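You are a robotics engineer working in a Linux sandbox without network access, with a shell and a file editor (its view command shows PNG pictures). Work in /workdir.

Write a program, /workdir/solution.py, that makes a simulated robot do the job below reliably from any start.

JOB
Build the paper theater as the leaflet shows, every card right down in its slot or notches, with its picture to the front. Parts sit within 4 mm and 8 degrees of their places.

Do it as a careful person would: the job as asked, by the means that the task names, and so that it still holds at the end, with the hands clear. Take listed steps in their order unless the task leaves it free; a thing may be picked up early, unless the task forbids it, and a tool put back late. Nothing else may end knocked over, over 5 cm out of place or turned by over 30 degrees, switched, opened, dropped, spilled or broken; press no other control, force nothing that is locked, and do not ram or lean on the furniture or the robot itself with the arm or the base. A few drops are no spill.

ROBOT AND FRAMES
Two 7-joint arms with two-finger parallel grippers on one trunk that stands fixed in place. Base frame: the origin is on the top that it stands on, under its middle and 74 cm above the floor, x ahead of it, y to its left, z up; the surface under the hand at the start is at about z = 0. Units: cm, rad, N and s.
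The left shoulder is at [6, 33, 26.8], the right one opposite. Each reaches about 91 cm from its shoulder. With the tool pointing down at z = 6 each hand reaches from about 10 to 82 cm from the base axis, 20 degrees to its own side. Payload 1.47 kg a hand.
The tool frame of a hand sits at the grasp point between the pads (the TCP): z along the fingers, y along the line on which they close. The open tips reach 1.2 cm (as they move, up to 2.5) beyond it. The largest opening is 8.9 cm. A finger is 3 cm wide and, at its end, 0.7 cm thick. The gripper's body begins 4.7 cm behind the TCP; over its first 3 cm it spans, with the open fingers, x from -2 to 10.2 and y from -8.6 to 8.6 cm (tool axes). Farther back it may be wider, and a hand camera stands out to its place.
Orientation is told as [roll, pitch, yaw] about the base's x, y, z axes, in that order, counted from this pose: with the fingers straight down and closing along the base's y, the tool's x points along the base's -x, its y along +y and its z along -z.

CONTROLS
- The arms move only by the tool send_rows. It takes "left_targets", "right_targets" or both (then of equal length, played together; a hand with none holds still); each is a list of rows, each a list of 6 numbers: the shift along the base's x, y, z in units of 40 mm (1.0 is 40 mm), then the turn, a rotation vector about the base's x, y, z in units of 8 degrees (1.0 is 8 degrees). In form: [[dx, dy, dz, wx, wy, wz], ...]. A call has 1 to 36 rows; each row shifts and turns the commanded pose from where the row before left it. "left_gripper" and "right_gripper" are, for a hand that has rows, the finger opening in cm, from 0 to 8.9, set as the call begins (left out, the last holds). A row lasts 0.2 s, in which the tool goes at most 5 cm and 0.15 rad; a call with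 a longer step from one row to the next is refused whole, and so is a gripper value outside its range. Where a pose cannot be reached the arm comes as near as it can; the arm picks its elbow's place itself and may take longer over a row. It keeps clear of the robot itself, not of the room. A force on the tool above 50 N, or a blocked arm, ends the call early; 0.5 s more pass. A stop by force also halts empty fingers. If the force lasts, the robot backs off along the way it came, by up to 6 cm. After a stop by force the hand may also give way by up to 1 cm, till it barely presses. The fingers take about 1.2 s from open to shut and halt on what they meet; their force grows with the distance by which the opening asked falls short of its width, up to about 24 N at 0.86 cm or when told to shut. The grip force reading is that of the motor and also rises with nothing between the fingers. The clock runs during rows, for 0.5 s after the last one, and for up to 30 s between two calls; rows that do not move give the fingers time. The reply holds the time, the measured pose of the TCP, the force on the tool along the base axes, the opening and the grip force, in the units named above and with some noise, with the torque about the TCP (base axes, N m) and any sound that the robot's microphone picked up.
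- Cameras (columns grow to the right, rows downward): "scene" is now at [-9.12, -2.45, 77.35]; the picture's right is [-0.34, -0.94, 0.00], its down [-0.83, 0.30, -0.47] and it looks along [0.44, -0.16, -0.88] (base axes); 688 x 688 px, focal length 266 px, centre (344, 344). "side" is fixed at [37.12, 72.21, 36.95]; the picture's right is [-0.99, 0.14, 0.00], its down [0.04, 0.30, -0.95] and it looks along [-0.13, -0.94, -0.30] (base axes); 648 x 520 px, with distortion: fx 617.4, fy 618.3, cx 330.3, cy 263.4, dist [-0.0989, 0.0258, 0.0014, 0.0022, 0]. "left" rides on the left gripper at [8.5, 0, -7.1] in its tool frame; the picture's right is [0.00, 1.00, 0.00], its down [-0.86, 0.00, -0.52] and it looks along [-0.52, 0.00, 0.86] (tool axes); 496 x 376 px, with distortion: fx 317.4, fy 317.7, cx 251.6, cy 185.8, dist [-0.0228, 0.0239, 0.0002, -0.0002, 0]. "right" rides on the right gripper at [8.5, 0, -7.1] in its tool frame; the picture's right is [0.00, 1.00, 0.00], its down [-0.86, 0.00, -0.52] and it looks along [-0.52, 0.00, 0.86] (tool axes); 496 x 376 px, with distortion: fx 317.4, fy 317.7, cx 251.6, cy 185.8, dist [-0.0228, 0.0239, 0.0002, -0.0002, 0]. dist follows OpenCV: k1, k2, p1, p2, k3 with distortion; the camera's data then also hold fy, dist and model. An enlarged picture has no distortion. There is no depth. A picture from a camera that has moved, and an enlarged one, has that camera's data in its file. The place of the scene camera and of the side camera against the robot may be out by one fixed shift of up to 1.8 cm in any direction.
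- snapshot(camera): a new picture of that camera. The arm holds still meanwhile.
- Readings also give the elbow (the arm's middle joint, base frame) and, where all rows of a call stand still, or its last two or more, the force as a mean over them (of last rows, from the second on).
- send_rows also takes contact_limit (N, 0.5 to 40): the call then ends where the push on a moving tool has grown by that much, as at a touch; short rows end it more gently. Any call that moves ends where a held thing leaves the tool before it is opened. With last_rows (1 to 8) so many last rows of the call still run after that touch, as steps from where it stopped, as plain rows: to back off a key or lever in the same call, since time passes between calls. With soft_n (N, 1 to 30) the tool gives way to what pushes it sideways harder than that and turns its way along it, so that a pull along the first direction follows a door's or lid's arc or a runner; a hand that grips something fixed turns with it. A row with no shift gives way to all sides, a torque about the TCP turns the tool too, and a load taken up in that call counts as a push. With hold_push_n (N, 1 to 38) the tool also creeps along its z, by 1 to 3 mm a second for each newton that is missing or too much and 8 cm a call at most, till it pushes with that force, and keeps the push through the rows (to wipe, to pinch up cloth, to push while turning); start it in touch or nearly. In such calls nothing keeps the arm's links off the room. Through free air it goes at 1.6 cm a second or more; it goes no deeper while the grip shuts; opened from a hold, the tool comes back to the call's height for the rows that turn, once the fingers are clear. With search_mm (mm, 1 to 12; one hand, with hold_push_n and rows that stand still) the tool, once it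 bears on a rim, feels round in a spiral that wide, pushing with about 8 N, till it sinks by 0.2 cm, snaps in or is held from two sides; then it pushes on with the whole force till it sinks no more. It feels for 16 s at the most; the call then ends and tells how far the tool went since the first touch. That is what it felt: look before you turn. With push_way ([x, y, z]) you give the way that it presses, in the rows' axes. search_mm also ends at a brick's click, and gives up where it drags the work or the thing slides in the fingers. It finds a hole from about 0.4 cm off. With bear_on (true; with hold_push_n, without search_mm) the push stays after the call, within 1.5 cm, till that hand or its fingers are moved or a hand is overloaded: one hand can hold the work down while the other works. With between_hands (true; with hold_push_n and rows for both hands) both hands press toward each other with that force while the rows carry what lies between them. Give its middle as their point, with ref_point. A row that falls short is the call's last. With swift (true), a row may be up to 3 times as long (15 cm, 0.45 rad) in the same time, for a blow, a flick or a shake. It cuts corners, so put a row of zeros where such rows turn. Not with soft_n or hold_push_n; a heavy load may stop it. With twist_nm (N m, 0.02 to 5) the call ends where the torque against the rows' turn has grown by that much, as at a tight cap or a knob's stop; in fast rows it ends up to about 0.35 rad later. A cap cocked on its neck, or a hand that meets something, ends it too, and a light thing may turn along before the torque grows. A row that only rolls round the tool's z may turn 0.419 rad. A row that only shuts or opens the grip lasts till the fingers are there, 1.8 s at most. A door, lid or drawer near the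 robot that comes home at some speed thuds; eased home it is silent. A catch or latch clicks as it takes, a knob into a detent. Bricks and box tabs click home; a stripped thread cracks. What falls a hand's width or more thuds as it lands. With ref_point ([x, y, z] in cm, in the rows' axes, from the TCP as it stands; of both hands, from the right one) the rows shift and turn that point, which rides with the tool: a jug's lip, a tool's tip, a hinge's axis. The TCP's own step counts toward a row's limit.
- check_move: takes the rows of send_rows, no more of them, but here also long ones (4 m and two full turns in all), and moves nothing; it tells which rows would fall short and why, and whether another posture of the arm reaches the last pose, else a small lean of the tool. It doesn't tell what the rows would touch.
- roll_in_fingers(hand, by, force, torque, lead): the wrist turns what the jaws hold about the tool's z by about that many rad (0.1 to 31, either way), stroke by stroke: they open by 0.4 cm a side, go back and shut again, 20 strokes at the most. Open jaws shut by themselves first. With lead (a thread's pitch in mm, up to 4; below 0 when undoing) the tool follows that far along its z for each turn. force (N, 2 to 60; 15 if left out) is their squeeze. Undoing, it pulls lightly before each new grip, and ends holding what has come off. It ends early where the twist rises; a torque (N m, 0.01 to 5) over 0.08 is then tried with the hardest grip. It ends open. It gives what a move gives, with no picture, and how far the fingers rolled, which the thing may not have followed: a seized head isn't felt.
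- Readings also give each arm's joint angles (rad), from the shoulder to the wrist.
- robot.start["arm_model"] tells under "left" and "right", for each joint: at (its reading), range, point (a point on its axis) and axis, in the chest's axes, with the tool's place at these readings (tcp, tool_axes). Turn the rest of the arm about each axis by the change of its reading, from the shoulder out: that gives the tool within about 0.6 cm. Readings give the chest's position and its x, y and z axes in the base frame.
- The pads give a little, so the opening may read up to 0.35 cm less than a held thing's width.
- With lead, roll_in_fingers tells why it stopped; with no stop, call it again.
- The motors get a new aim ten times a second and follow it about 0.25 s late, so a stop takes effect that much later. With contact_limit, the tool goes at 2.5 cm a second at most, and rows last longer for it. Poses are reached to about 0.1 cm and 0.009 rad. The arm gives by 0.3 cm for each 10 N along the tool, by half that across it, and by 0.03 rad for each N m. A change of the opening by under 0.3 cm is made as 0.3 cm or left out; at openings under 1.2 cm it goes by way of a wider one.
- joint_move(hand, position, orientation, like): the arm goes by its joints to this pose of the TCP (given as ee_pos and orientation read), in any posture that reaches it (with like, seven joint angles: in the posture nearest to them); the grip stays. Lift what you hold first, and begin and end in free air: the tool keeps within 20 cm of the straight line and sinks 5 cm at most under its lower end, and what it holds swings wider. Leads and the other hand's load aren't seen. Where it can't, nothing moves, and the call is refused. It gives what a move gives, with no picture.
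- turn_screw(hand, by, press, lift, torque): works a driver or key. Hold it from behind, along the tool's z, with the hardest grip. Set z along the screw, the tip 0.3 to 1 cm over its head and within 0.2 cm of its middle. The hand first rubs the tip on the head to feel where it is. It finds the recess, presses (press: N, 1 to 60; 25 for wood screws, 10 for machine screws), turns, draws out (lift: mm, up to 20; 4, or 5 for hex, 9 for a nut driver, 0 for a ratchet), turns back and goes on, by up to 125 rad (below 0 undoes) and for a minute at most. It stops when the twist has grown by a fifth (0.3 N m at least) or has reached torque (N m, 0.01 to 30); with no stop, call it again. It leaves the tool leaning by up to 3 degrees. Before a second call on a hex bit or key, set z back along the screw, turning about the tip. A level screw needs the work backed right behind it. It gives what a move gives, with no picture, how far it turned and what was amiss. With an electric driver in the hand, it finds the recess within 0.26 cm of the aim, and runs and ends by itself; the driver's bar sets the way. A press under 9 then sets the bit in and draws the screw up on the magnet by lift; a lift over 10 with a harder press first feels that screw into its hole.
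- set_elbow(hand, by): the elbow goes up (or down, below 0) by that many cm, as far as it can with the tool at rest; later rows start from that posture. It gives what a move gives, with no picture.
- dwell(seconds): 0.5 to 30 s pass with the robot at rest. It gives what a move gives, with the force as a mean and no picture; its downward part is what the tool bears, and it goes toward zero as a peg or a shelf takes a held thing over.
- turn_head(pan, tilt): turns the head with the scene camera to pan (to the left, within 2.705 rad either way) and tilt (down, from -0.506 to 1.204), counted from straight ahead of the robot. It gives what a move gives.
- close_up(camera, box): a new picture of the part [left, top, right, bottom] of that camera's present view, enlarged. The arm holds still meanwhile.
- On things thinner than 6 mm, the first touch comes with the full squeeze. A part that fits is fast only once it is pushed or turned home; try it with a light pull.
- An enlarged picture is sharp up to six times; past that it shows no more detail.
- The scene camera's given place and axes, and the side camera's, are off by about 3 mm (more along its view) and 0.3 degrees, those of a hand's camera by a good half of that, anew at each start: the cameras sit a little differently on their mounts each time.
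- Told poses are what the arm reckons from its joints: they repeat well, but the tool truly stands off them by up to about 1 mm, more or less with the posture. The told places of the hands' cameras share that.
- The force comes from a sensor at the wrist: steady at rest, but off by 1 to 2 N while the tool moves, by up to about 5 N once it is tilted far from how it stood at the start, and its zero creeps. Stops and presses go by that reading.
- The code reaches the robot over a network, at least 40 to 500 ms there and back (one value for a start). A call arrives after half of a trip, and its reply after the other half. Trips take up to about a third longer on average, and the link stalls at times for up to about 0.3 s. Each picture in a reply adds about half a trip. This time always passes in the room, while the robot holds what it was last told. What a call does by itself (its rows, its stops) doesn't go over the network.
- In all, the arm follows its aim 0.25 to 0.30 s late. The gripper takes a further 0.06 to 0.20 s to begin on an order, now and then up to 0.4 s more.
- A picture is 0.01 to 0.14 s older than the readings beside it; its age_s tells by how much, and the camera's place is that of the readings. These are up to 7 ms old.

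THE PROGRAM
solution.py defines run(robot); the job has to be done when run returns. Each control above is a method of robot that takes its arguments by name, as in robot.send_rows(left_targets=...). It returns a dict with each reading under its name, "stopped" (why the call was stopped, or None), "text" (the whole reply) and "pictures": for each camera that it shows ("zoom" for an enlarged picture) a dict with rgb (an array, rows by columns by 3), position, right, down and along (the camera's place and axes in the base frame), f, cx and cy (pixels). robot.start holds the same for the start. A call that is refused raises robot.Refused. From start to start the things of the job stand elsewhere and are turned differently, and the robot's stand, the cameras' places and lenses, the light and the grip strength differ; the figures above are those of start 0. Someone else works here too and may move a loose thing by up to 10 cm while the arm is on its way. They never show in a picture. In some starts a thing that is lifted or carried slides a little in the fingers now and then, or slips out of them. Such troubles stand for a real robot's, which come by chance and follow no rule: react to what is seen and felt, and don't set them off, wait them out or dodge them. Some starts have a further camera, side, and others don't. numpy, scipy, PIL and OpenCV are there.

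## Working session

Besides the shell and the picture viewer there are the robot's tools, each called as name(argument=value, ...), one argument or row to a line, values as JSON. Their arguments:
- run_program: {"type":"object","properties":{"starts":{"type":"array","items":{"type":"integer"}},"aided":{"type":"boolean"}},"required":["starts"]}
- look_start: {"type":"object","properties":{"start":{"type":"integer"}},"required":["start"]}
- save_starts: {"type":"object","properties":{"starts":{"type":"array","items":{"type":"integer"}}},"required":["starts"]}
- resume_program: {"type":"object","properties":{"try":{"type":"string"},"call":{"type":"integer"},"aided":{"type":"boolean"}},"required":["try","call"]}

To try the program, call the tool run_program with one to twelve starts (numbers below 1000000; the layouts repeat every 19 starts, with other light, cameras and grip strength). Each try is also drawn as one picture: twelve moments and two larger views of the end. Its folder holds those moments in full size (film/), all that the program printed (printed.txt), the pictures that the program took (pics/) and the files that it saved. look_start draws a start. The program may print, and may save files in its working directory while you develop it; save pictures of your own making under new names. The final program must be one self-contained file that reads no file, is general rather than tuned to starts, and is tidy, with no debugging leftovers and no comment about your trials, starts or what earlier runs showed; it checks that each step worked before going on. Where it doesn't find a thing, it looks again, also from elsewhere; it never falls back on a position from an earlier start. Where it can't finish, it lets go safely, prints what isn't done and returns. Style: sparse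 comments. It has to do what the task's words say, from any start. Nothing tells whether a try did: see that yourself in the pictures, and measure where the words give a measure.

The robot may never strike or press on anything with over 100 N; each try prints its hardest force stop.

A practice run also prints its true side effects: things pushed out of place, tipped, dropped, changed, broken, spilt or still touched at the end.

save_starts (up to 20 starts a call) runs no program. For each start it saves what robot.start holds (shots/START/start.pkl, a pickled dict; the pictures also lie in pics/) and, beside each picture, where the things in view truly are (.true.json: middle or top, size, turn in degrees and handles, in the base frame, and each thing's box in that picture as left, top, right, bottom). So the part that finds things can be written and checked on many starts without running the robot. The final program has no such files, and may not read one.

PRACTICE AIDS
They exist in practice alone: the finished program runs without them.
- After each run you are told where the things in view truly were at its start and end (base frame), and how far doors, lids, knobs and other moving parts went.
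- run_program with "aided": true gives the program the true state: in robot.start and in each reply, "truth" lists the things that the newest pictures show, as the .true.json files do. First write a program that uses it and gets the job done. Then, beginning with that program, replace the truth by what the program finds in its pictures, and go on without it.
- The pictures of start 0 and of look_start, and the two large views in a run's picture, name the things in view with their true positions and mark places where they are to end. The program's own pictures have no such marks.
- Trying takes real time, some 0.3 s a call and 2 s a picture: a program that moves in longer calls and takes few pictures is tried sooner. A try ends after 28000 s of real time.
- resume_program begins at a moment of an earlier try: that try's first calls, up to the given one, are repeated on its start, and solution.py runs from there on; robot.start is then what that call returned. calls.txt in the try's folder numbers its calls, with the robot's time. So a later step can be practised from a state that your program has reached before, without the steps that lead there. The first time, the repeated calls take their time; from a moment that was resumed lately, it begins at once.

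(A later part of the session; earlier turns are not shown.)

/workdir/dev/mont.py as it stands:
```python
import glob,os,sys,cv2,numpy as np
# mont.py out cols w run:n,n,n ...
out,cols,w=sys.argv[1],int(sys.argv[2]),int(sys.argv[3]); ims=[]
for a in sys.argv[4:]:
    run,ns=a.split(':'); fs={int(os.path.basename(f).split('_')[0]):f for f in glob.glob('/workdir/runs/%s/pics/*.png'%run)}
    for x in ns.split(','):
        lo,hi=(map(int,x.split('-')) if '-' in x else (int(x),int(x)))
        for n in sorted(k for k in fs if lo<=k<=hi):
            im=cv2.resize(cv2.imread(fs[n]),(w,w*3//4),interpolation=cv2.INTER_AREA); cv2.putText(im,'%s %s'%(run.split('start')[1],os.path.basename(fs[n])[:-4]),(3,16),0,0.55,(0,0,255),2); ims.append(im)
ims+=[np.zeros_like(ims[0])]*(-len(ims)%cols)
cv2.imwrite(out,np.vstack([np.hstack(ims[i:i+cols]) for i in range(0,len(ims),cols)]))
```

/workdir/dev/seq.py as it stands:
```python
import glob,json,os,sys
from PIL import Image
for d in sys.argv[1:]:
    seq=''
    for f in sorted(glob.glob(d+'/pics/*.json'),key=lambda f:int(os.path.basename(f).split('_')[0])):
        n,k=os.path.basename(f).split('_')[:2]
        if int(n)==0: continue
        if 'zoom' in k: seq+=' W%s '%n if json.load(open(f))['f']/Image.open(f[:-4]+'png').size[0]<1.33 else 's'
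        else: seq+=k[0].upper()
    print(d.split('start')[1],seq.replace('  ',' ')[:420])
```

run_program(
  starts=[133,134,135,136,137,138,139,140,142,146,148,149],
)

```text
start 133: the program ran to its end; ended at 1106 s after 456 calls; force stops 0; side effects: none; picture: runs/070_start133/film.png
truly, at the start (base frame, cm): theater base middle [36.8, -12.0, 1.1], turned -136.0 degrees; night sky card middle [31.7, -38.8, 7.5], turned -77.0 degrees; hill card middle [42.5, 14.6, 4.3], turned -110.0 degrees; pine tree card middle [25.6, -45.6, 5.2], turned -77.0 degrees; cottage card middle [34.4, 13.4, 4.4], turned -110.0 degrees; hedgehog card middle [23.5, -36.3, 3.2], turned -77.0 degrees; toadstool card middle [37.5, 21.8, 3.6], turned -110.0 degrees; fence card middle [17.4, -42.1, 2.4], turned -77.0 degrees; stage arch middle [46.2, 13.3, 7.5], turned -110.0 degrees; notched rail middle [32.4, 18.4, 2.2], turned -110.0 degrees; notched rail middle [20.9, -41.3, 2.2], turned -77.0 degrees; moon hanger middle [28.0, -39.7, 4.0], turned -77.0 degrees; cloud hanger middle [39.2, 15.9, 3.3], turned -110.0 degrees; card holder middle [39.2, 15.9, 0.9], turned -110.0 degrees; mini mister middle [38.3, 33.5, 4.1], turned -90.0 degrees; black dauber middle [45.3, 33.5, 3.9], turned -105.0 degrees
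truly, at the end (base frame, cm): theater base middle [36.9, -11.9, 1.1], turned -136.0 degrees; night sky card middle [41.1, -16.2, 7.7], turned -136.0 degrees; hill card middle [39.5, -14.4, 4.5], turned -136.0 degrees; pine tree card middle [41.1, -9.5, 5.3], turned -136.0 degrees; cottage card middle [35.3, -15.1, 4.6], turned -136.0 degrees; hedgehog card middle [37.1, -10.0, 3.4], turned -136.0 degrees; toadstool card middle [32.1, -15.0, 3.8], turned -136.0 degrees; fence card middle [34.5, -9.3, 2.6], turned -136.0 degrees; stage arch middle [32.7, -7.6, 7.7], turned -136.0 degrees; notched rail middle [42.6, -6.4, 14.2], turned 134.0 degrees; notched rail middle [31.1, -17.5, 14.2], turned -46.0 degrees; moon hanger middle [38.6, -13.6, 12.8], turned -136.0 degrees; cloud hanger middle [35.2, -10.2, 13.5], turned -136.0 degrees

start 134: the program ran to its end; ended at 1156 s after 575 calls; force stops 0; side effects: none; picture: runs/070_start134/film.png
truly, at the start (base frame, cm): theater base middle [29.4, 1.8, 1.1], turned -14.0 degrees; night sky card middle [35.3, -22.2, 7.5], turned -91.0 degrees; hill card middle [30.9, 27.5, 4.3], turned -77.0 degrees; pine tree card middle [27.8, -27.3, 5.2], turned -91.0 degrees; cottage card middle [24.8, 21.9, 4.4], turned -77.0 degrees; hedgehog card middle [27.9, -17.8, 3.2], turned -91.0 degrees; toadstool card middle [22.8, 30.7, 3.6], turned -77.0 degrees; fence card middle [20.6, -22.0, 2.4], turned -91.0 degrees; stage arch middle [34.7, 28.3, 7.5], turned -77.0 degrees; notched rail middle [20.4, 25.0, 2.2], turned -77.0 degrees; notched rail middle [24.2, -22.0, 2.2], turned -91.0 degrees; moon hanger middle [31.4, -22.2, 4.0], turned -91.0 degrees; cloud hanger middle [27.4, 26.6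, 3.3], turned -77.0 degrees; leaflet middle [59.7, 0.5, 13.3], turned -100.0 degrees; mini mister middle [38.3, 48.5, 4.1], turned -90.0 degrees; stamp scrubber middle [31.3, 48.5, 3.1], turned -60.0 degrees
truly, at the end (base frame, cm): theater base middle [29.4, 1.8, 1.1], turned -14.0 degrees; night sky card middle [30.9, 7.6, 7.7], turned -14.0 degrees; hill card middle [30.3, 5.2, 4.5], turned -14.0 degrees; pine tree card middle [25.3, 4.0, 5.3], turned -14.0 degrees; cottage card middle [33.1, 2.1, 4.6], turned -14.0 degrees; hedgehog card middle [27.9, 0.9, 3.4], turned -14.0 degrees; toadstool card middle [34.6, -0.7, 3.8], turned -14.0 degrees; fence card middle [28.6, -1.7, 2.6], turned -14.0 degrees; stage arch middle [28.0, -4.1, 7.7], turned -14.0 degrees; notched rail middle [21.7, 3.6, 14.2], turned -104.0 degrees; notched rail middle [37.3, -0.1, 14.2], turned -104.0 degrees; moon hanger middle [30.0, 4.1, 12.8], turned -14.0 degrees; cloud hanger middle [28.9, -0.6, 13.5], turned -13.0 degrees; heart page middle [13.8, -70.3, 1.5], turned -88.0 degrees; flower page middle [22.8, -70.3, 1.5], turned -92.0 degrees; page rest middle [13.8, -70.3, 0.6], turned -90.0 degrees

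start 135: the program ran to its end; ended at 999 s after 424 calls; force stops 0; side effects: none; picture: runs/070_start135/film.png
truly, at the start (base frame, cm): theater base middle [26.0, -2.0, 1.1], turned -4.0 degrees; night sky card middle [43.3, -31.2, 7.5], turned -102.0 degrees; hill card middle [38.7, 25.5, 4.3], turned -91.0 degrees; pine tree card middle [35.0, -34.8, 5.2], turned -102.0 degrees; cottage card middle [31.4, 21.7, 4.4], turned -91.0 degrees; hedgehog card middle [36.9, -25.5, 3.2], turned -102.0 degrees; toadstool card middle [31.6, 30.7, 3.6], turned -91.0 degrees; fence card middle [29.0, -28.3, 2.4], turned -102.0 degrees; stage arch middle [42.5, 25.5, 7.5], turned -91.0 degrees; notched rail middle [27.9, 25.7, 2.2], turned -91.0 degrees; notched rail middle [32.5, -29.0, 2.2], turned -102.0 degrees; moon hanger middle [39.6, -30.5, 4.0], turned -102.0 degrees; cloud hanger middle [35.1, 25.6, 3.3], turned -91.0 degrees; card holder middle [35.1, 25.6, 0.9], turned -91.0 degrees; mini mister middle [38.3, 43.5, 4.1], turned -90.0 degrees; stamp scrubber middle [31.3, 43.5, 3.1], turned -60.0 degrees
truly, at the end (base frame, cm): theater base middle [26.4, -2.2, 1.1], turned -4.0 degrees; night sky card middle [26.7, 3.8, 7.7], turned -4.0 degrees; hill card middle [26.5, 1.4, 4.5], turned -4.0 degrees; pine tree card middle [21.9, -0.7, 5.4], turned -4.0 degrees; cottage card middle [29.8, -1.2, 4.6], turned -4.0 degrees; hedgehog card middle [25.0, -3.3, 3.4], turned -4.0 degrees; toadstool card middle [31.8, -3.8, 3.8], turned -4.0 degrees; fence card middle [26.1, -5.8, 2.6], turned -4.0 degrees; stage arch middle [50.4, 25.2, 1.1], turned -91.0 degrees; notched rail middle [27.9, 25.7, 2.2], turned -91.0 degrees;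 notched rail middle [32.5, -29.0, 2.2], turned -101.0 degrees; moon hanger middle [39.6, -30.5, 4.0], turned -102.0 degrees; cloud hanger middle [35.1, 25.6, 3.3], turned -91.0 degrees; dauber cap middle [24.3, 57.5, 1.0], turned 90.0 degrees; dauber cap middle [24.3, 50.5, 1.0], turned 90.0 degrees; heart page middle [13.8, -75.3, 1.5], turned -88.0 degrees
Not finished, because no hand gets at the fallen stage arch. Not in place: stage arch, left rail, right rail, moon hanger, cloud hanger.

start 136: the program ran to its end; ended at 882 s after 424 calls; force stops 0; side effects: none; picture: runs/070_start136/film.png
truly, at the start (base frame, cm): theater base middle [30.8, 5.9, 1.1], turned 95.0 degrees; night sky card middle [40.0, -25.0, 7.5], turned -96.0 degrees; hill card middle [29.3, 30.1, 4.3], turned -108.0 degrees; pine tree card middle [32.0, -29.3, 5.2], turned -96.0 degrees; cottage card middle [21.2, 28.5, 4.4], turned -108.0 degrees; hedgehog card middle [33.1, -19.9, 3.2], turned -96.0 degrees; toadstool card middle [23.9, 37.1, 3.6], turned -108.0 degrees; fence card middle [25.4, -23.4, 2.4], turned -96.0 degrees; stage arch middle [32.9, 28.9, 7.5], turned -108.0 degrees; notched rail middle [19.0, 33.4, 2.2], turned -108.0 degrees; notched rail middle [29.0, -23.8, 2.2], turned -96.0 degrees; moon hanger middle [36.1, -24.6, 4.0], turned -96.0 degrees; cloud hanger middle [25.8, 31.2, 3.3], turned -108.0 degrees; leaflet middle [53.7, 12.1, 13.3], turned -93.0 degrees; mini mister middle [38.3, 48.5, 4.1], turned -90.0 degrees; spritz bottle middle [38.3, 55.5, 4.0], turned -90.0 degrees
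truly, at the end (base frame, cm): theater base middle [30.9, 5.9, 1.1], turned 95.0 degrees; night sky card middle [24.9, 5.4, 7.7], turned 95.0 degrees; hill card middle [27.3, 5.6, 4.5], turned 95.0 degrees; pine tree card middle [30.1, 1.3, 5.3], turned 96.0 degrees; cottage card middle [29.4, 9.2, 4.6], turned 95.0 degrees; hedgehog card middle [32.2, 4.7, 3.4], turned 95.0 degrees; toadstool card middle [31.6, 11.6, 3.8], turned 96.0 degrees; fence card middle [34.5, 6.3, 2.6], turned 95.0 degrees; stage arch middle [36.9, 6.5, 7.7], turned 95.0 degrees; notched rail middle [31.7, -2.0, 14.2], turned -175.0 degrees; notched rail middle [30.2, 13.9, 14.2], turned 5.0 degrees; moon hanger middle [28.5, 5.7, 12.8], turned 95.0 degrees; cloud hanger middle [33.3, 6.1, 13.5], turned 95.0 degrees; heart page middle [13.8, -70.3, 1.5], turned -88.0 degrees; dauber cap middle [24.3, 62.5, 1.0], turned 90.0 degrees; dauber cap middle [24.3, 55.5, 1.0], turned 90.0 degrees

start 137: the program ran to its end; ended at 1431 s after 719 calls; force stops 0; side effects: none; picture: runs/070_start137/film.png
truly, at the start (base frame, cm): theater base middle [14.4, 0.3, 1.1], turned 89.0 degrees; night sky card middle [33.5, -24.6, 7.5], turned -79.0 degrees; hill card middle [31.1, 26.7, 4.3], turned -104.0 degrees; pine tree card middle [27.1, -31.1, 5.2], turned -79.0 degrees; cottage card middle [23.1, 24.6, 4.4], turned -104.0 degrees; hedgehog card middle [25.3, -21.7, 3.2], turned -79.0 degrees; toadstool card middle [25.4, 33.3, 3.6], turned -104.0 degrees; fence card middle [19.1, -27.3, 2.4], turned -79.0 degrees; stage arch middle [34.8, 25.7, 7.5], turned -104.0 degrees; notched rail middle [20.6, 29.3, 2.2], turned -104.0 degrees; notched rail middle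 [22.6, -26.6, 2.2], turned -79.0 degrees; moon hanger middle [29.7, -25.3, 4.0], turned -79.0 degrees; cloud hanger middle [27.6, 27.5, 3.3], turned -104.0 degrees; leaflet middle [53.6, 6.9, 13.3], turned -93.0 degrees; black dauber middle [35.3, 48.5, 3.9], turned -105.0 degrees; pink dauber middle [35.3, 55.5, 3.9], turned -65.0 degrees
truly, at the end (base frame, cm): theater base middle [14.4, 0.4, 1.1], turned 89.0 degrees; night sky card middle [8.4, 0.4, 7.7], turned 89.0 degrees; hill card middle [10.8, 0.4, 4.5], turned 89.0 degrees; pine tree card middle [13.1, -4.2, 5.3], turned 89.0 degrees; cottage card middle [13.2, 3.8, 4.6], turned 89.0 degrees; hedgehog card middle [15.6, -0.9, 3.4], turned 90.0 degrees; toadstool card middle [15.6, 5.9, 3.8], turned 90.0 degrees; fence card middle [18.0, 0.3, 2.6], turned 89.0 degrees; stage arch middle [20.4, 0.4, 7.7], turned 89.0 degrees; notched rail middle [14.3, -7.6, 14.2], turned 180.0 degrees; notched rail middle [14.5, 8.4, 14.2], turned 180.0 degrees; moon hanger middle [12.0, 0.4, 12.8], turned 90.0 degrees; cloud hanger middle [16.8, 0.4, 13.5], turned 89.0 degrees; spray top middle [21.3, 62.5, 1.7], turned 90.0 degrees; dauber cap middle [14.3, 62.5, 1.0], turned 90.0 degrees; spritz bottle middle [28.3, 55.5, 4.0], turned -90.0 degrees

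start 138: the program ran to its end; ended at 904 s after 432 calls; force stops 0; side effects: none; picture: runs/070_start138/film.png
truly, at the start (base frame, cm): theater base middle [37.6, -0.9, 1.1], turned 150.0 degrees; night sky card middle [35.6, -30.6, 7.5], turned -103.0 degrees; hill card middle [36.1, 27.6, 4.3], turned -88.0 degrees; pine tree card middle [27.1, -34.0, 5.2], turned -103.0 degrees; cottage card middle [29.0, 23.3, 4.4], turned -88.0 degrees; hedgehog card middle [29.3, -24.7, 3.2], turned -103.0 degrees; toadstool card middle [28.7, 32.3, 3.6], turned -88.0 degrees; fence card middle [21.3, -27.3, 2.4], turned -103.0 degrees; stage arch middle [39.9, 27.7, 7.5], turned -88.0 degrees; notched rail middle [25.3, 27.2, 2.2], turned -88.0 degrees; notched rail middle [24.8, -28.1, 2.2], turned -103.0 degrees; moon hanger middle [31.8, -29.8, 4.0], turned -103.0 degrees; cloud hanger middle [32.5, 27.5, 3.3], turned -88.0 degrees; leaflet middle [63.5, 5.3, 13.3], turned -87.0 degrees; card holder middle [32.5, 27.5, 0.9], turned -88.0 degrees; mini mister middle [38.3, 43.5, 4.1], turned -90.0 degrees
truly, at the end (base frame, cm): theater base middle [37.5, -0.9, 1.1], turned 150.0 degrees; night sky card middle [34.6, -6.2, 7.7], turned 150.0 degrees; hill card middle [35.7, -4.1, 4.5], turned 150.0 degrees; pine tree card middle [40.9, -4.2, 5.3], turned 150.0 degrees; cottage card middle [34.0, -0.3, 4.6], turned 150.0 degrees; hedgehog card middle [39.2, -0.6, 3.4], turned 151.0 degrees; toadstool card middle [33.3, 2.9, 3.8], turned 151.0 degrees; fence card middle [39.3, 2.2, 2.6], turned 150.0 degrees; stage arch middle [40.5, 4.2, 7.7], turned 150.0 degrees; notched rail middle [44.5, -4.9, 14.2], turned -120.0 degrees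; notched rail middle [30.6, 3.0, 14.2], turned 60.0 degrees; moon hanger middle [36.3, -3.0, 12.8], turned 150.0 degrees; cloud hanger middle [38.7, 1.1, 13.5], turned 150.0 degrees; dauber cap middle [24.3, 50.5, 1.0], turned 90.0 degrees; heart page middle [13.8, -75.3, 1.5], turned -88.0 degrees

start 139: the program ran to its end; ended at 1015 s after 412 calls; force stops 0; side effects: none; picture: runs/070_start139/film.png
truly, at the start (base frame, cm): theater base middle [27.4, -11.0, 1.1], turned -1.0 degrees; night sky card middle [37.3, -32.5, 7.5], turned -90.0 degrees; hill card middle [38.4, 13.4, 4.3], turned -93.0 degrees; pine tree card middle [29.9, -37.7, 5.2], turned -90.0 degrees; cottage card middle [31.0, 9.8, 4.4], turned -93.0 degrees; hedgehog card middle [29.8, -28.2, 3.2], turned -90.0 degrees; toadstool card middle [31.5, 18.8, 3.6], turned -93.0 degrees; fence card middle [22.7, -32.5, 2.4], turned -90.0 degrees; stage arch middle [42.3, 13.2, 7.5], turned -93.0 degrees; notched rail middle [27.6, 14.0, 2.2], turned -93.0 degrees; notched rail middle [26.3, -32.5, 2.2], turned -90.0 degrees; moon hanger middle [33.5, -32.5, 4.0], turned -90.0 degrees; cloud hanger middle [34.8, 13.6, 3.3], turned -93.0 degrees; card holder middle [29.9, -32.5, 0.9], turned -90.0 degrees; card holder middle [34.8, 13.6, 0.9], turned -93.0 degrees; leaflet middle [61.9, 2.4, 13.3], turned -81.0 degrees
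truly, at the end (base frame, cm): theater base middle [27.8, -11.1, 1.1], turned -1.0 degrees; night sky card middle [27.9, -5.1, 7.7], turned -1.0 degrees; hill card middle [27.8, -7.5, 4.5], turned -1.0 degrees; pine tree card middle [23.2, -9.9, 5.3], turned -1.0 degrees; cottage card middle [31.2, -10.0, 4.6], turned -1.0 degrees; hedgehog card middle [26.4, -12.3, 3.4], turned -1.0 degrees; toadstool card middle [33.4, -12.4, 3.8], turned -1.0 degrees; fence card middle [27.8, -14.7, 2.6], turned -1.0 degrees; stage arch middle [27.7, -17.1, 7.7], turned -1.0 degrees; notched rail middle [19.8, -11.0, 14.2], turned -91.0 degrees; notched rail middle [35.8, -11.2, 14.2], turned -91.0 degrees; moon hanger middle [27.8, -8.7, 12.8], turned -1.0 degrees; cloud hanger middle [27.8, -13.5, 13.5], turned -1.0 degrees; dauber cap middle [24.3, 52.5, 1.0], turned 90.0 degrees

start 140: the program ran to its end; ended at 1036 s after 454 calls; force stops 0; side effects: none; picture: runs/070_start140/film.png
truly, at the start (base frame, cm): theater base middle [37.5, 4.9, 1.1], turned 109.0 degrees; night sky card middle [31.7, -21.2, 7.5], turned -68.0 degrees; hill card middle [41.7, 30.9, 4.3], turned -90.0 degrees; pine tree card middle [26.7, -28.8, 5.2], turned -68.0 degrees; cottage card middle [34.5, 26.9, 4.4], turned -90.0 degrees; hedgehog card middle [23.2, -20.0, 3.2], turned -68.0 degrees; toadstool card middle [34.5, 35.9, 3.6], turned -90.0 degrees; fence card middle [18.1, -26.7, 2.4], turned -68.0 degrees; stage arch middle [45.6, 30.9, 7.5], turned -90.0 degrees; notched rail middle [30.9, 30.9, 2.2], turned -90.0 degrees; notched rail middle [21.5, -25.3, 2.2], turned -68.0 degrees; moon hanger middle [28.1, -22.6, 4.0], turned -68.0 degrees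; cloud hanger middle [38.1, 30.9, 3.3], turned -90.0 degrees; leaflet middle [60.1, -5.6, 13.3], turned -92.0 degrees; card holder middle [38.1, 30.9, 0.9], turned -90.0 degrees; mini mister middle [38.3, 48.5, 4.1], turned -90.0 degrees
truly, at the end (base frame, cm): theater base middle [37.6, 4.8, 1.1], turned 109.0 degrees; night sky card middle [31.9, 2.9, 7.7], turned 109.0 degrees; hill card middle [34.2, 3.6, 4.5], turned 109.0 degrees; pine tree card middle [38.0, 0.1, 5.3], turned 109.0 degrees; cottage card middle [35.3, 7.6, 4.6], turned 109.0 degrees; hedgehog card middle [39.1, 4.0, 3.4], turned 109.0 degrees; toadstool card middle [36.9, 10.5, 3.8], turned 109.0 degrees; fence card middle [41.0, 5.9, 2.6], turned 109.0 degrees; stage arch middle [43.3, 6.7, 7.7], turned 109.0 degrees; notched rail middle [40.2, -2.8, 14.2], turned 19.0 degrees; notched rail middle [35.0, 12.4, 14.2], turned 19.0 degrees; moon hanger middle [35.3, 4.0, 12.8], turned 108.0 degrees; cloud hanger middle [39.9, 5.6, 13.5], turned 108.0 degrees; heart page middle [13.8, -70.3, 1.5], turned -88.0 degrees; dauber cap middle [24.3, 62.5, 1.0], turned 90.0 degrees; dauber cap middle [24.3, 55.5, 1.0], turned 90.0 degrees

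start 142: the program ran to its end; ended at 1038 s after 471 calls; force stops 0; side effects: none; picture: runs/070_start142/film.png
truly, at the start (base frame, cm): theater base middle [37.6, 1.7, 1.1], turned 149.0 degrees; night sky card middle [37.2, -29.9, 7.5], turned -122.0 degrees; hill card middle [33.2, 31.7, 4.3], turned -94.0 degrees; pine tree card middle [28.1, -30.4, 5.2], turned -122.0 degrees; cottage card middle [25.8, 28.2, 4.4], turned -94.0 degrees; hedgehog card middle [33.1, -22.3, 3.2], turned -122.0 degrees; toadstool card middle [26.4, 37.2, 3.6], turned -94.0 degrees; fence card middle [24.7, -22.2, 2.4], turned -122.0 degrees; stage arch middle [37.1, 31.5, 7.5], turned -94.0 degrees; notched rail middle [22.5, 32.5, 2.2], turned -94.0 degrees; notched rail middle [27.7, -24.1, 2.2], turned -122.0 degrees; moon hanger middle [33.9, -27.9, 4.0], turned -122.0 degrees; cloud hanger middle [29.7, 32.0, 3.3], turned -94.0 degrees; leaflet middle [62.2, 3.8, 13.3], turned -91.0 degrees; black dauber middle [45.3, 48.5, 3.9], turned -105.0 degrees; mini mister middle [38.3, 48.5, 4.1], turned -90.0 degrees
truly, at the end (base frame, cm): theater base middle [37.6, 1.7, 1.1], turned 149.0 degrees; night sky card middle [34.6, -3.5, 7.7], turned 149.0 degrees; hill card middle [35.8, -1.4, 4.5], turned 149.0 degrees; pine tree card middle [41.0, -1.7, 5.4], turned 149.0 degrees; cottage card middle [34.1, 2.4, 4.6], turned 149.0 degrees; hedgehog card middle [39.3, 2.1, 3.4], turned 149.0 degrees; toadstool card middle [33.4, 5.6, 3.8], turned 149.0 degrees; fence card middle [39.5, 4.8, 2.6], turned 149.0 degrees; stage arch middle [40.7, 6.8, 7.7], turned 149.0 degrees; notched rail middle [44.5, -2.4, 14.2], turned 59.0 degrees;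 notched rail middle [30.8, 5.8, 14.2], turned 59.0 degrees; moon hanger middle [36.4, -0.4, 12.8], turned 149.0 degrees; cloud hanger middle [38.9, 3.7, 13.5], turned 149.0 degrees; heart page middle [13.8, -70.3, 1.5], turned -88.0 degrees; flower page middle [22.8, -70.3, 1.5], turned -92.0 degrees; page rest middle [13.8, -70.3, 0.6], turned -90.0 degrees

start 146: the program ran to its end; ended at 1079 s after 466 calls; force stops 0; side effects: none; picture: runs/070_start146/film.png
truly, at the start (base frame, cm): theater base middle [21.0, 13.2, 1.1], turned -39.0 degrees; night sky card middle [28.7, -14.5, 7.5], turned -95.0 degrees; hill card middle [41.5, 40.0, 4.3], turned -105.0 degrees; pine tree card middle [20.9, -19.1, 5.2], turned -95.0 degrees; cottage card middle [33.6, 38.0, 4.4], turned -105.0 degrees; hedgehog card middle [21.7, -9.6, 3.2], turned -95.0 degrees; toadstool card middle [35.8, 46.7, 3.6], turned -105.0 degrees; fence card middle [14.1, -13.3, 2.4], turned -95.0 degrees; stage arch middle [45.3, 39.1, 7.5], turned -105.0 degrees; notched rail middle [31.1, 42.8, 2.2], turned -105.0 degrees; notched rail middle [17.7, -13.6, 2.2], turned -95.0 degrees; moon hanger middle [24.9, -14.2, 4.0], turned -95.0 degrees; cloud hanger middle [38.0, 40.9, 3.3], turned -105.0 degrees; leaflet middle [63.3, 2.5, 13.3], turned -90.0 degrees; mini mister middle [38.3, 58.5, 4.1], turned -90.0 degrees; black dauber middle [45.3, 58.5, 3.9], turned -105.0 degrees
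truly, at the end (base frame, cm): theater base middle [21.1, 13.1, 1.1], turned -39.0 degrees; night sky card middle [24.8, 17.8, 7.7], turned -38.0 degrees; hill card middle [23.3, 15.9, 4.5], turned -39.0 degrees; pine tree card middle [18.2, 16.9, 5.4], turned -39.0 degrees; cottage card middle [24.5, 11.9, 4.6], turned -39.0 degrees; hedgehog card middle [19.3, 13.0, 3.4], turned -38.0 degrees; toadstool card middle [24.7, 8.7, 3.8], turned -39.0 degrees; fence card middle [18.8, 10.3, 2.6], turned -39.0 degrees; stage arch middle [17.4, 8.4, 7.7], turned -38.0 degrees; notched rail middle [14.8, 18.0, 14.2], turned -129.0 degrees; notched rail middle [27.4, 8.1, 14.2], turned 52.0 degrees; moon hanger middle [22.6, 14.9, 12.8], turned -38.0 degrees; cloud hanger middle [19.6, 11.2, 13.5], turned -38.0 degrees; heart page middle [13.8, -60.3, 1.5], turned -88.0 degrees; flower page middle [22.8, -60.3, 1.5], turned -92.0 degrees; page rest middle [13.8, -60.3, 0.6], turned -90.0 degrees

start 148: the program ran to its end; ended at 1080 s after 456 calls; force stops 0; side effects: none; picture: runs/070_start148/film.png
truly, at the start (base frame, cm): theater base middle [37.1, -25.2, 1.1], turned 172.0 degrees; night sky card middle [29.1, -52.4, 7.5], turned -97.0 degrees; hill card middle [28.9, 1.1, 4.3], turned -100.0 degrees; pine tree card middle [21.0, -56.6, 5.2], turned -97.0 degrees; cottage card middle [21.1, -1.6, 4.4], turned -100.0 degrees; hedgehog card middle [22.2, -47.2, 3.2], turned -97.0 degrees; toadstool card middle [22.6, 7.2, 3.6], turned -100.0 degrees; fence card middle [14.5, -50.6, 2.4], turned -97.0 degrees; stage arch middle [32.7, 0.4, 7.5], turned -100.0 degrees; notched rail middle [18.2, 2.9, 2.2], turned -100.0 degrees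; notched rail middle [18.1, -51.0, 2.2], turned -97.0 degrees; moon hanger middle [25.2, -51.9, 4.0], turned -97.0 degrees; cloud hanger middle [25.3, 1.7, 3.3], turned -100.0 degrees; card holder middle [25.3, 1.7, 0.9], turned -100.0 degrees; black dauber middle [45.3, 18.5, 3.9], turned -105.0 degrees; mini mister middle [38.3, 18.5, 4.1], turned -90.0 degrees
truly, at the end (base frame, cm): theater base middle [37.0, -25.1, 1.1], turned 172.0 degrees; night sky card middle [36.2, -31.1, 7.7], turned 172.0 degrees; hill card middle [36.6, -28.7, 4.5], turned 172.0 degrees; pine tree card middle [41.4, -26.9, 5.3], turned 172.0 degrees; cottage card middle [33.5, -25.8, 4.6], turned 172.0 degrees; hedgehog card middle [38.5, -24.1, 3.4], turned 172.0 degrees; toadstool card middle [31.7, -23.2, 3.8], turned 172.0 degrees; fence card middle [37.5, -21.5, 2.6], turned 172.0 degrees; stage arch middle [37.9, -19.2, 7.7], turned 172.0 degrees; notched rail middle [45.0, -26.3, 14.2], turned -98.0 degrees; notched rail middle [29.2, -24.0, 14.2], turned 82.0 degrees; moon hanger middle [36.7, -27.5, 12.8], turned 172.0 degrees; cloud hanger middle [37.5, -22.7, 13.5], turned 172.0 degrees; card holder middle [21.6, -51.5, 0.9], turned -97.0 degrees

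start 149: the program ran to its end; ended at 920 s after 430 calls; force stops 0; side effects: none; picture: runs/070_start149/film.png
truly, at the start (base frame, cm): theater base middle [27.5, -7.1, 1.1], turned -176.0 degrees; night sky card middle [43.4, -30.4, 7.5], turned -81.0 degrees; hill card middle [30.6, 22.1, 4.3], turned -103.0 degrees; pine tree card middle [36.8, -36.7, 5.2], turned -81.0 degrees; cottage card middle [22.7, 19.8, 4.4], turned -103.0 degrees; hedgehog card middle [35.3, -27.3, 3.2], turned -81.0 degrees; toadstool card middle [24.7, 28.6, 3.6], turned -103.0 degrees; fence card middle [28.9, -32.7, 2.4], turned -81.0 degrees; stage arch middle [34.4, 21.3, 7.5], turned -103.0 degrees; notched rail middle [20.1, 24.5, 2.2], turned -103.0 degrees; notched rail middle [32.5, -32.1, 2.2], turned -81.0 degrees; moon hanger middle [39.6, -31.0, 4.0], turned -81.0 degrees; cloud hanger middle [27.1, 22.9, 3.3], turned -103.0 degrees; leaflet middle [61.4, -9.3, 13.3], turned -89.0 degrees; card holder middle [27.1, 22.9, 0.9], turned -103.0 degrees; mini mister middle [38.3, 43.5, 4.1], turned -90.0 degrees
truly, at the end (base frame, cm): theater base middle [27.3, -7.0, 1.1], turned -176.0 degrees; night sky card middle [27.8, -13.0, 7.7], turned -176.0 degrees; hill card middle [27.6, -10.6, 4.5], turned -176.0 degrees; pine tree card middle [32.0, -7.9, 5.4], turned -176.0 degrees; cottage card middle [23.9, -8.5, 4.6], turned -176.0 degrees; hedgehog card middle [28.5, -5.7, 3.4], turned -176.0 degrees; toadstool card middle [21.6, -6.2, 3.8], turned -176.0 degrees; fence card middle [27.1, -3.4, 2.6], turned -176.0 degrees; stage arch middle [26.9, -1.0, 7.7], turned -176.0 degrees; notched rail middle [35.3, -6.4, 14.2], turned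 -86.0 degrees; notched rail middle [19.4, -7.6, 14.2], turned -86.0 degrees; moon hanger middle [27.5, -9.4, 12.8], turned -175.0 degrees; cloud hanger middle [27.2, -4.6, 13.5], turned -176.0 degrees; dauber cap middle [24.3, 57.5, 1.0], turned 90.0 degrees; dauber cap middle [24.3, 50.5, 1.0], turned 90.0 degrees; heart page middle [13.8, -75.3, 1.5], turned -88.0 degrees
```

```bash
cd /workdir; python3 dev/seq.py runs/070_start13[457] runs/070_start14[26] | cut -c1-600; ls runs/070_start135/pics | grep -v json | sort -n | tail -42 | tr '\n' ' '; python3 dev/mont.py /tmp/m.png 4 480 070_start135:280-325
```

```text
134 S W007 W008 sLLLLssRRRRs W054 W055 W057 RRsRRLLsLLLRRsRRRLLsLLLRRsRRLLsLLRRsRR W291 LLLLLLLsLLLLsLLRRsRR W387 LLLLLRRsRRRRsRR W455 LLLLLRRsRRLLsLLL W536 LLLLLRRsRRRRRsRR W611 LLLLL
135 S W006 W007 W009 RLLRRsLLLLssRRRRs W087 W088 W089 RRsRRsRRRLLsLLLRRsRRRLLsLLLRRsRRLLsLLLLsLLL W343 RRRRRLL W376 sLL W387 sL W394 sL W402 sL W409 sL W417 sLLLsRRRRRRRRRR
137 S W008 W009 sLLLLssRRRRs W055 W056 W057 RRsRRLLsLLRRsRRRR W165 sRRRRRRsRRsRRR W268 LLLLLRRsRRRLLsLLLRRsRRLLsLLRRsRR W444 LLLLLLLsLLLL W499 sLLLLLLLLsLLLLLLLLLsLLLLLLLLLLLssLLL W644 LLLLLRRsRR W691 LLLLLRRsRRLLsLL W760 LLLLL
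142 S W009 W010 sLLLLssRRRRs W057 W058 W060 RRsRRLLsLLLRRsRRRLLsLLLRRsRRsRRLLsLLRRsRR W318 LLLLLLLsLLLLsLLLLLsLL W426 LLLLLRRsRRLLsLLL W504 LLLLL
146 S W009 W010 W012 RLLRsLLLLssRRRRs W088 W089 W090 LLsLLLLLsLLRLLsLLLLLsLLLLLsLLLLLsLLRRsRR W330 LLLLLLLsLLLLsLLRRsRR W429 LLLLLLLsLLLLLsLL W501 LLLLL
326_left.png 336_left.png 343_zoom.png 349_right.png 352_right.png 355_right.png 359_right.png 362_right.png 368_left.png 370_left.png 376_zoom.png 377_zoom.png 381_left.png 384_left.png 387_zoom.png 388_zoom.png 392_left.png 394_zoom.png 395_zoom.png 399_left.png 402_zoom.png 403_zoom.png 407_left.png 409_zoom.png 410_zoom.png 414_left.png 417_zoom.png 418_zoom.png 422_left.png 426_left.png 431_left.png 433_zoom.png 439_right.png 442_right.png 448_right.png 453_right.png 457_right.png 461_right.png 464_right.png 468_right.png 471_right.png 474_right.png 
```

View /tmp/m.png

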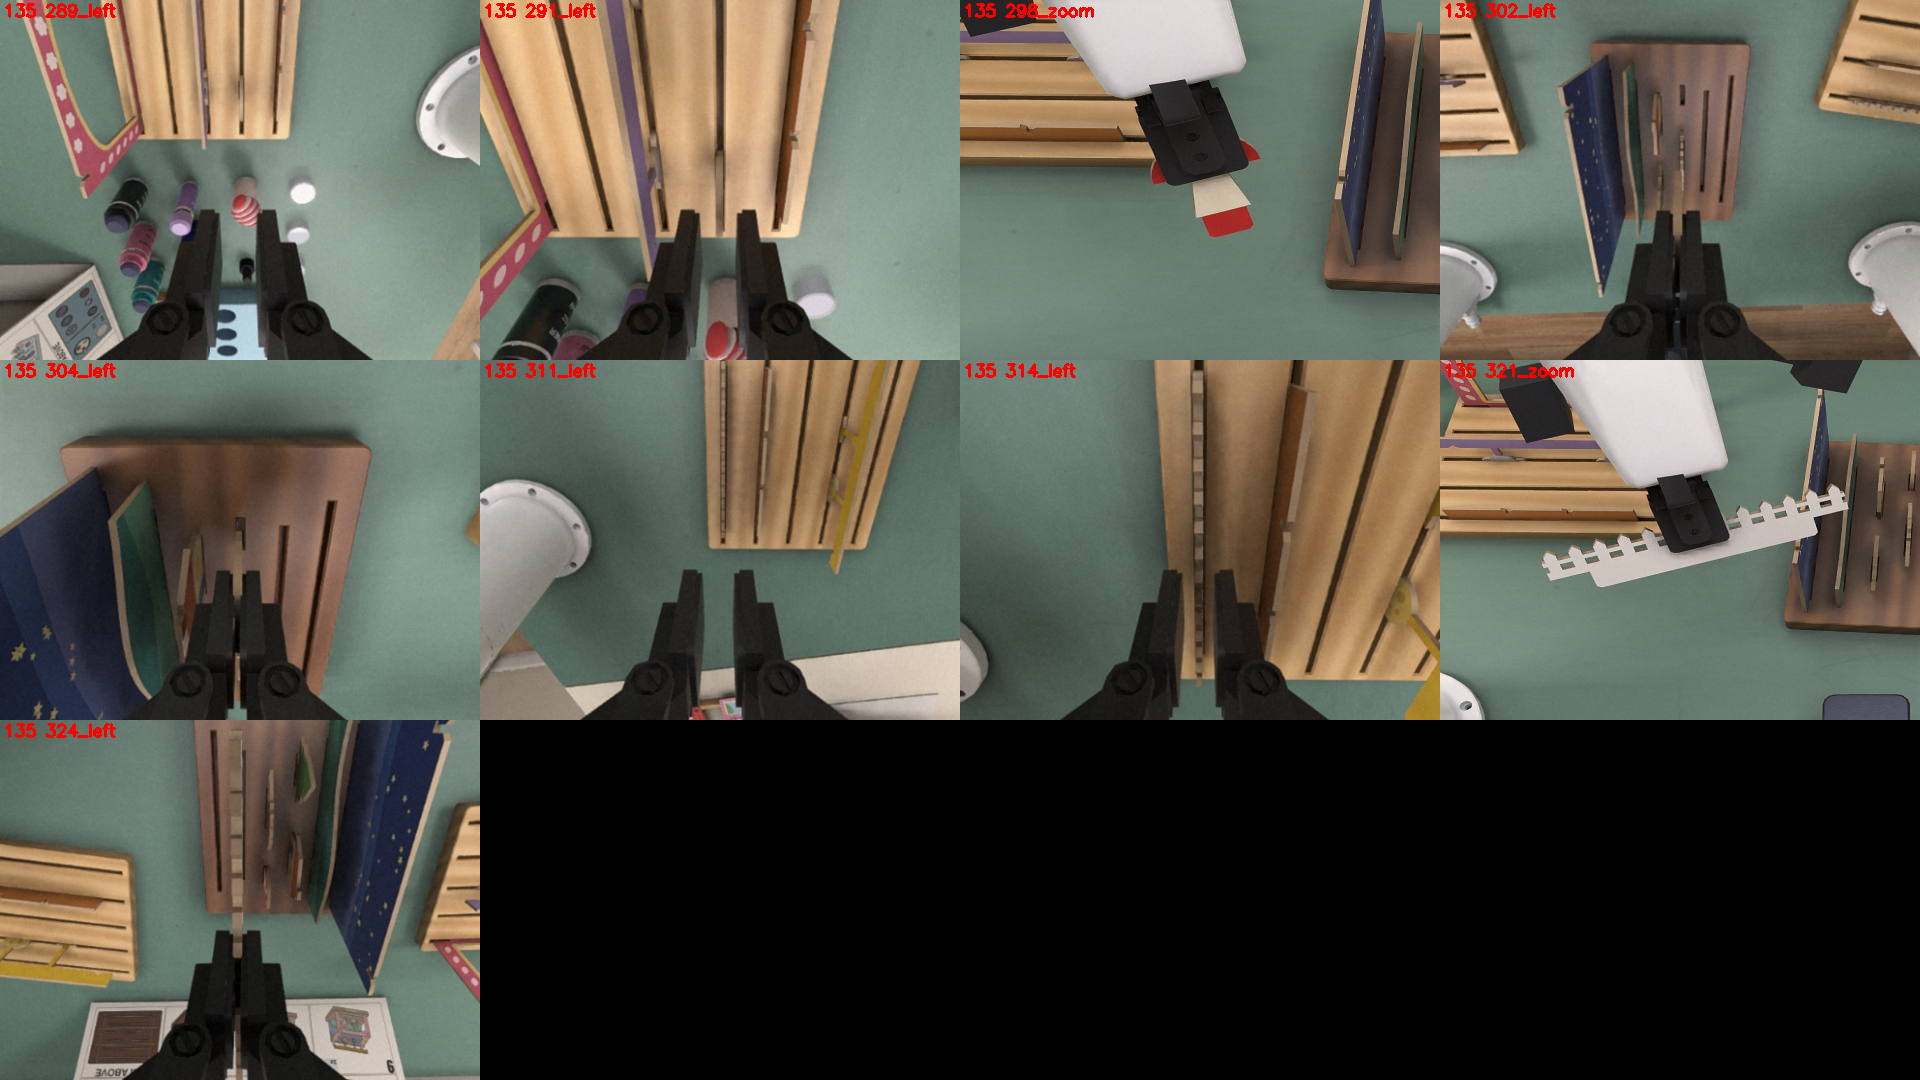

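```bash
cd /workdir && python3 dev/mont.py /tmp/m.png 3 560 070_start135:89,370,376,377,381,384; grep -n "" runs/070_start135/calls.txt | sed -n '318,350p' | tr '\n' ';' | sed 's/[0-9]*://g'
```

```text
318 711.4 s joint_move;319 713.6 s joint_move;320 716.7 s joint_move;321 716.8 s snapshot;322 723.6 s send_rows;323 723.8 s snapshot;324 726.8 s send_rows;325 728.7 s send_rows;326 730.5 s send_rows;327 731.9 s send_rows;328 734.7 s joint_move;329 734.9 s close_up;330 735.8 s close_up;331 739.0 s send_rows;332 743.1 s joint_move;333 744.0 s send_rows;334 744.1 s snapshot;335 748.8 s joint_move;336 749.7 s send_rows;337 749.9 s snapshot;338 763.5 s joint_move;339 763.7 s close_up;340 764.6 s close_up;341 766.6 s send_rows;342 770.6 s joint_move;343 771.5 s send_rows;344 771.7 s snapshot;345 787.1 s joint_move;346 787.3 s close_up;347 788.4 s close_up;348 790.5 s send_rows;349 794.6 s joint_move;350 795.5 s send_rows;
```

View /tmp/m.png

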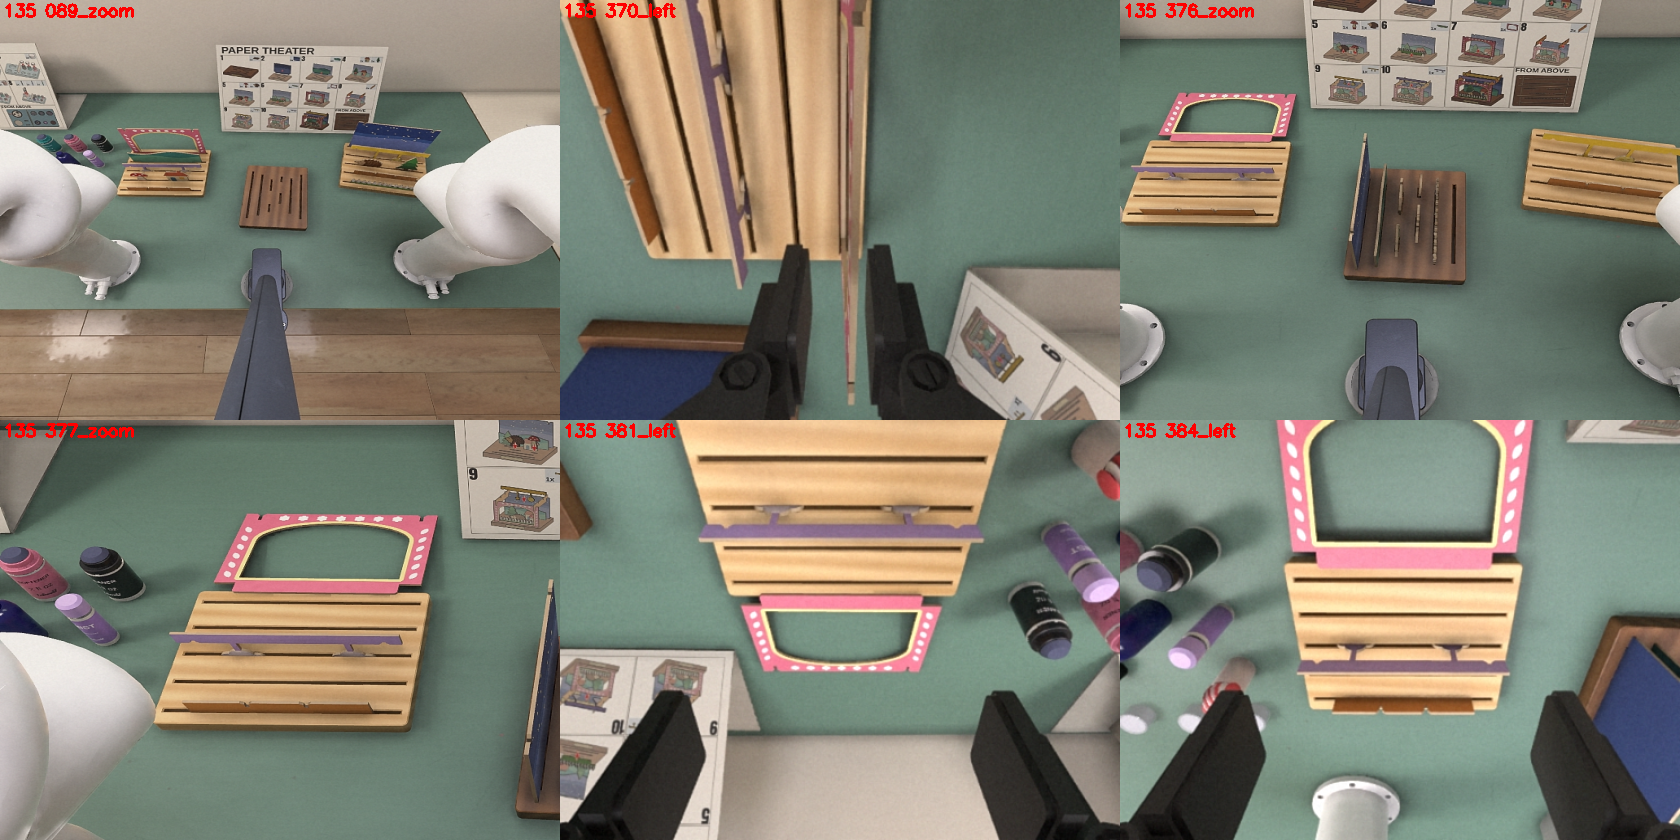

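```bash
cd /workdir && ls runs | tail -15 && wc -l solution.py src/*.py && diff -r src bak/src_v17 && echo same && cat dev/t_fin.py && ls runs/070*135* 2>/dev/null | head
```

```text
069_start130
069_start131
069_start132
070_start133
070_start134
070_start135
070_start136
070_start137
070_start138
070_start139
070_start140
070_start142
070_start146
070_start148
070_start149
  2575 solution.py
   333 src/a_kit.py
   360 src/b_arm.py
   377 src/c_vision.py
   289 src/c_vision2.py
   378 src/c_vision3.py
   128 src/d_rig.py
   710 src/e_job.py
  5150 total
same
# marks of the inspections of a final (unlogged) run:  run x y yaw
import sys,json,glob,os,numpy as np,importlib.util,cv2
sp=importlib.util.spec_from_file_location('S','/workdir/solution.py'); S=importlib.util.module_from_spec(sp); sp.loader.exec_module(S)
CAM=np.eye(4); CAM[:3]=np.column_stack([(0,1,0),(-0.857,0,-0.515),(-0.515,0,0.857),(8.5,0,-7.1)])
def view(f,err=np.eye(4)):
    v=S.View(dict(json.load(open(f[:-3]+'json')),rgb=cv2.imread(f)[...,::-1])); tool=v.pose@S.inverse(CAM); v.pose=v.pose@err
    return v.behind(S.hand_solids(tool,8.8,14))
for a in sys.argv[1:]:
    run,x,y,yaw=a.split(','); fs=sorted(glob.glob('/workdir/runs/%s/pics/*.png'%run),key=lambda f:int(os.path.basename(f).split('_')[0]))[3:]
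    kind=''.join(os.path.basename(f).split('_')[1][0] for f in fs); base,hs,cards=S.make_kit(); pose=S.planar(float(x),float(y),S.deg(float(yaw)))
    err={}
    for h in 'lr':
        i=kind.index('z'+h*4+'z')+1; vs=[view(f) for f in fs[i:i+4]]
        err[h],fit=S.camera_fix(vs,base,S.levelled(S.fit_board(vs[-1],base,pose,[],3).pose))
    for c in cards: c.berth=c.seats[0]
    import re
    groups=[fs[-5:]]+([[f for f in fs if lo<int(os.path.basename(f).split('_')[0])<lo+20 and 'zoom' not in f][:5] for lo in (471,562,653)] if '129' in run else [])
    for g in groups:
        out={}
        for f in g:
            v=view(f,err[os.path.basename(f).split('_')[1][0]]); base.pose=pose
            fit=S.fit_board(v,base,pose,[(c,c.berth.local) for c in cards],0)
            if fit.quality<0.65: continue
            base.pose=S.levelled(fit.pose)
            for c in cards: out[c]=out.get(c,0)+S.rim_marks(v,c,[o for o in cards if o is not c])
        print(run[9:],os.path.basename(g[0])[:4],' '.join('%s %.2f%+.2f/%d'%(c.name[:4],(s/(n+5))[0],(s/(n+5))[0]-(s/(n+5))[1:].max(),n[0]) for c,(s,n) in out.items() if cards.index(c) in (2,3,4,5,6,7)))
        if '129' in run: s,n=out[cards[4]]; print('    ',np.round(s/(n+5),2),n)
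calls.txt
film
film.png
pics
printed.txt
solution.py
```

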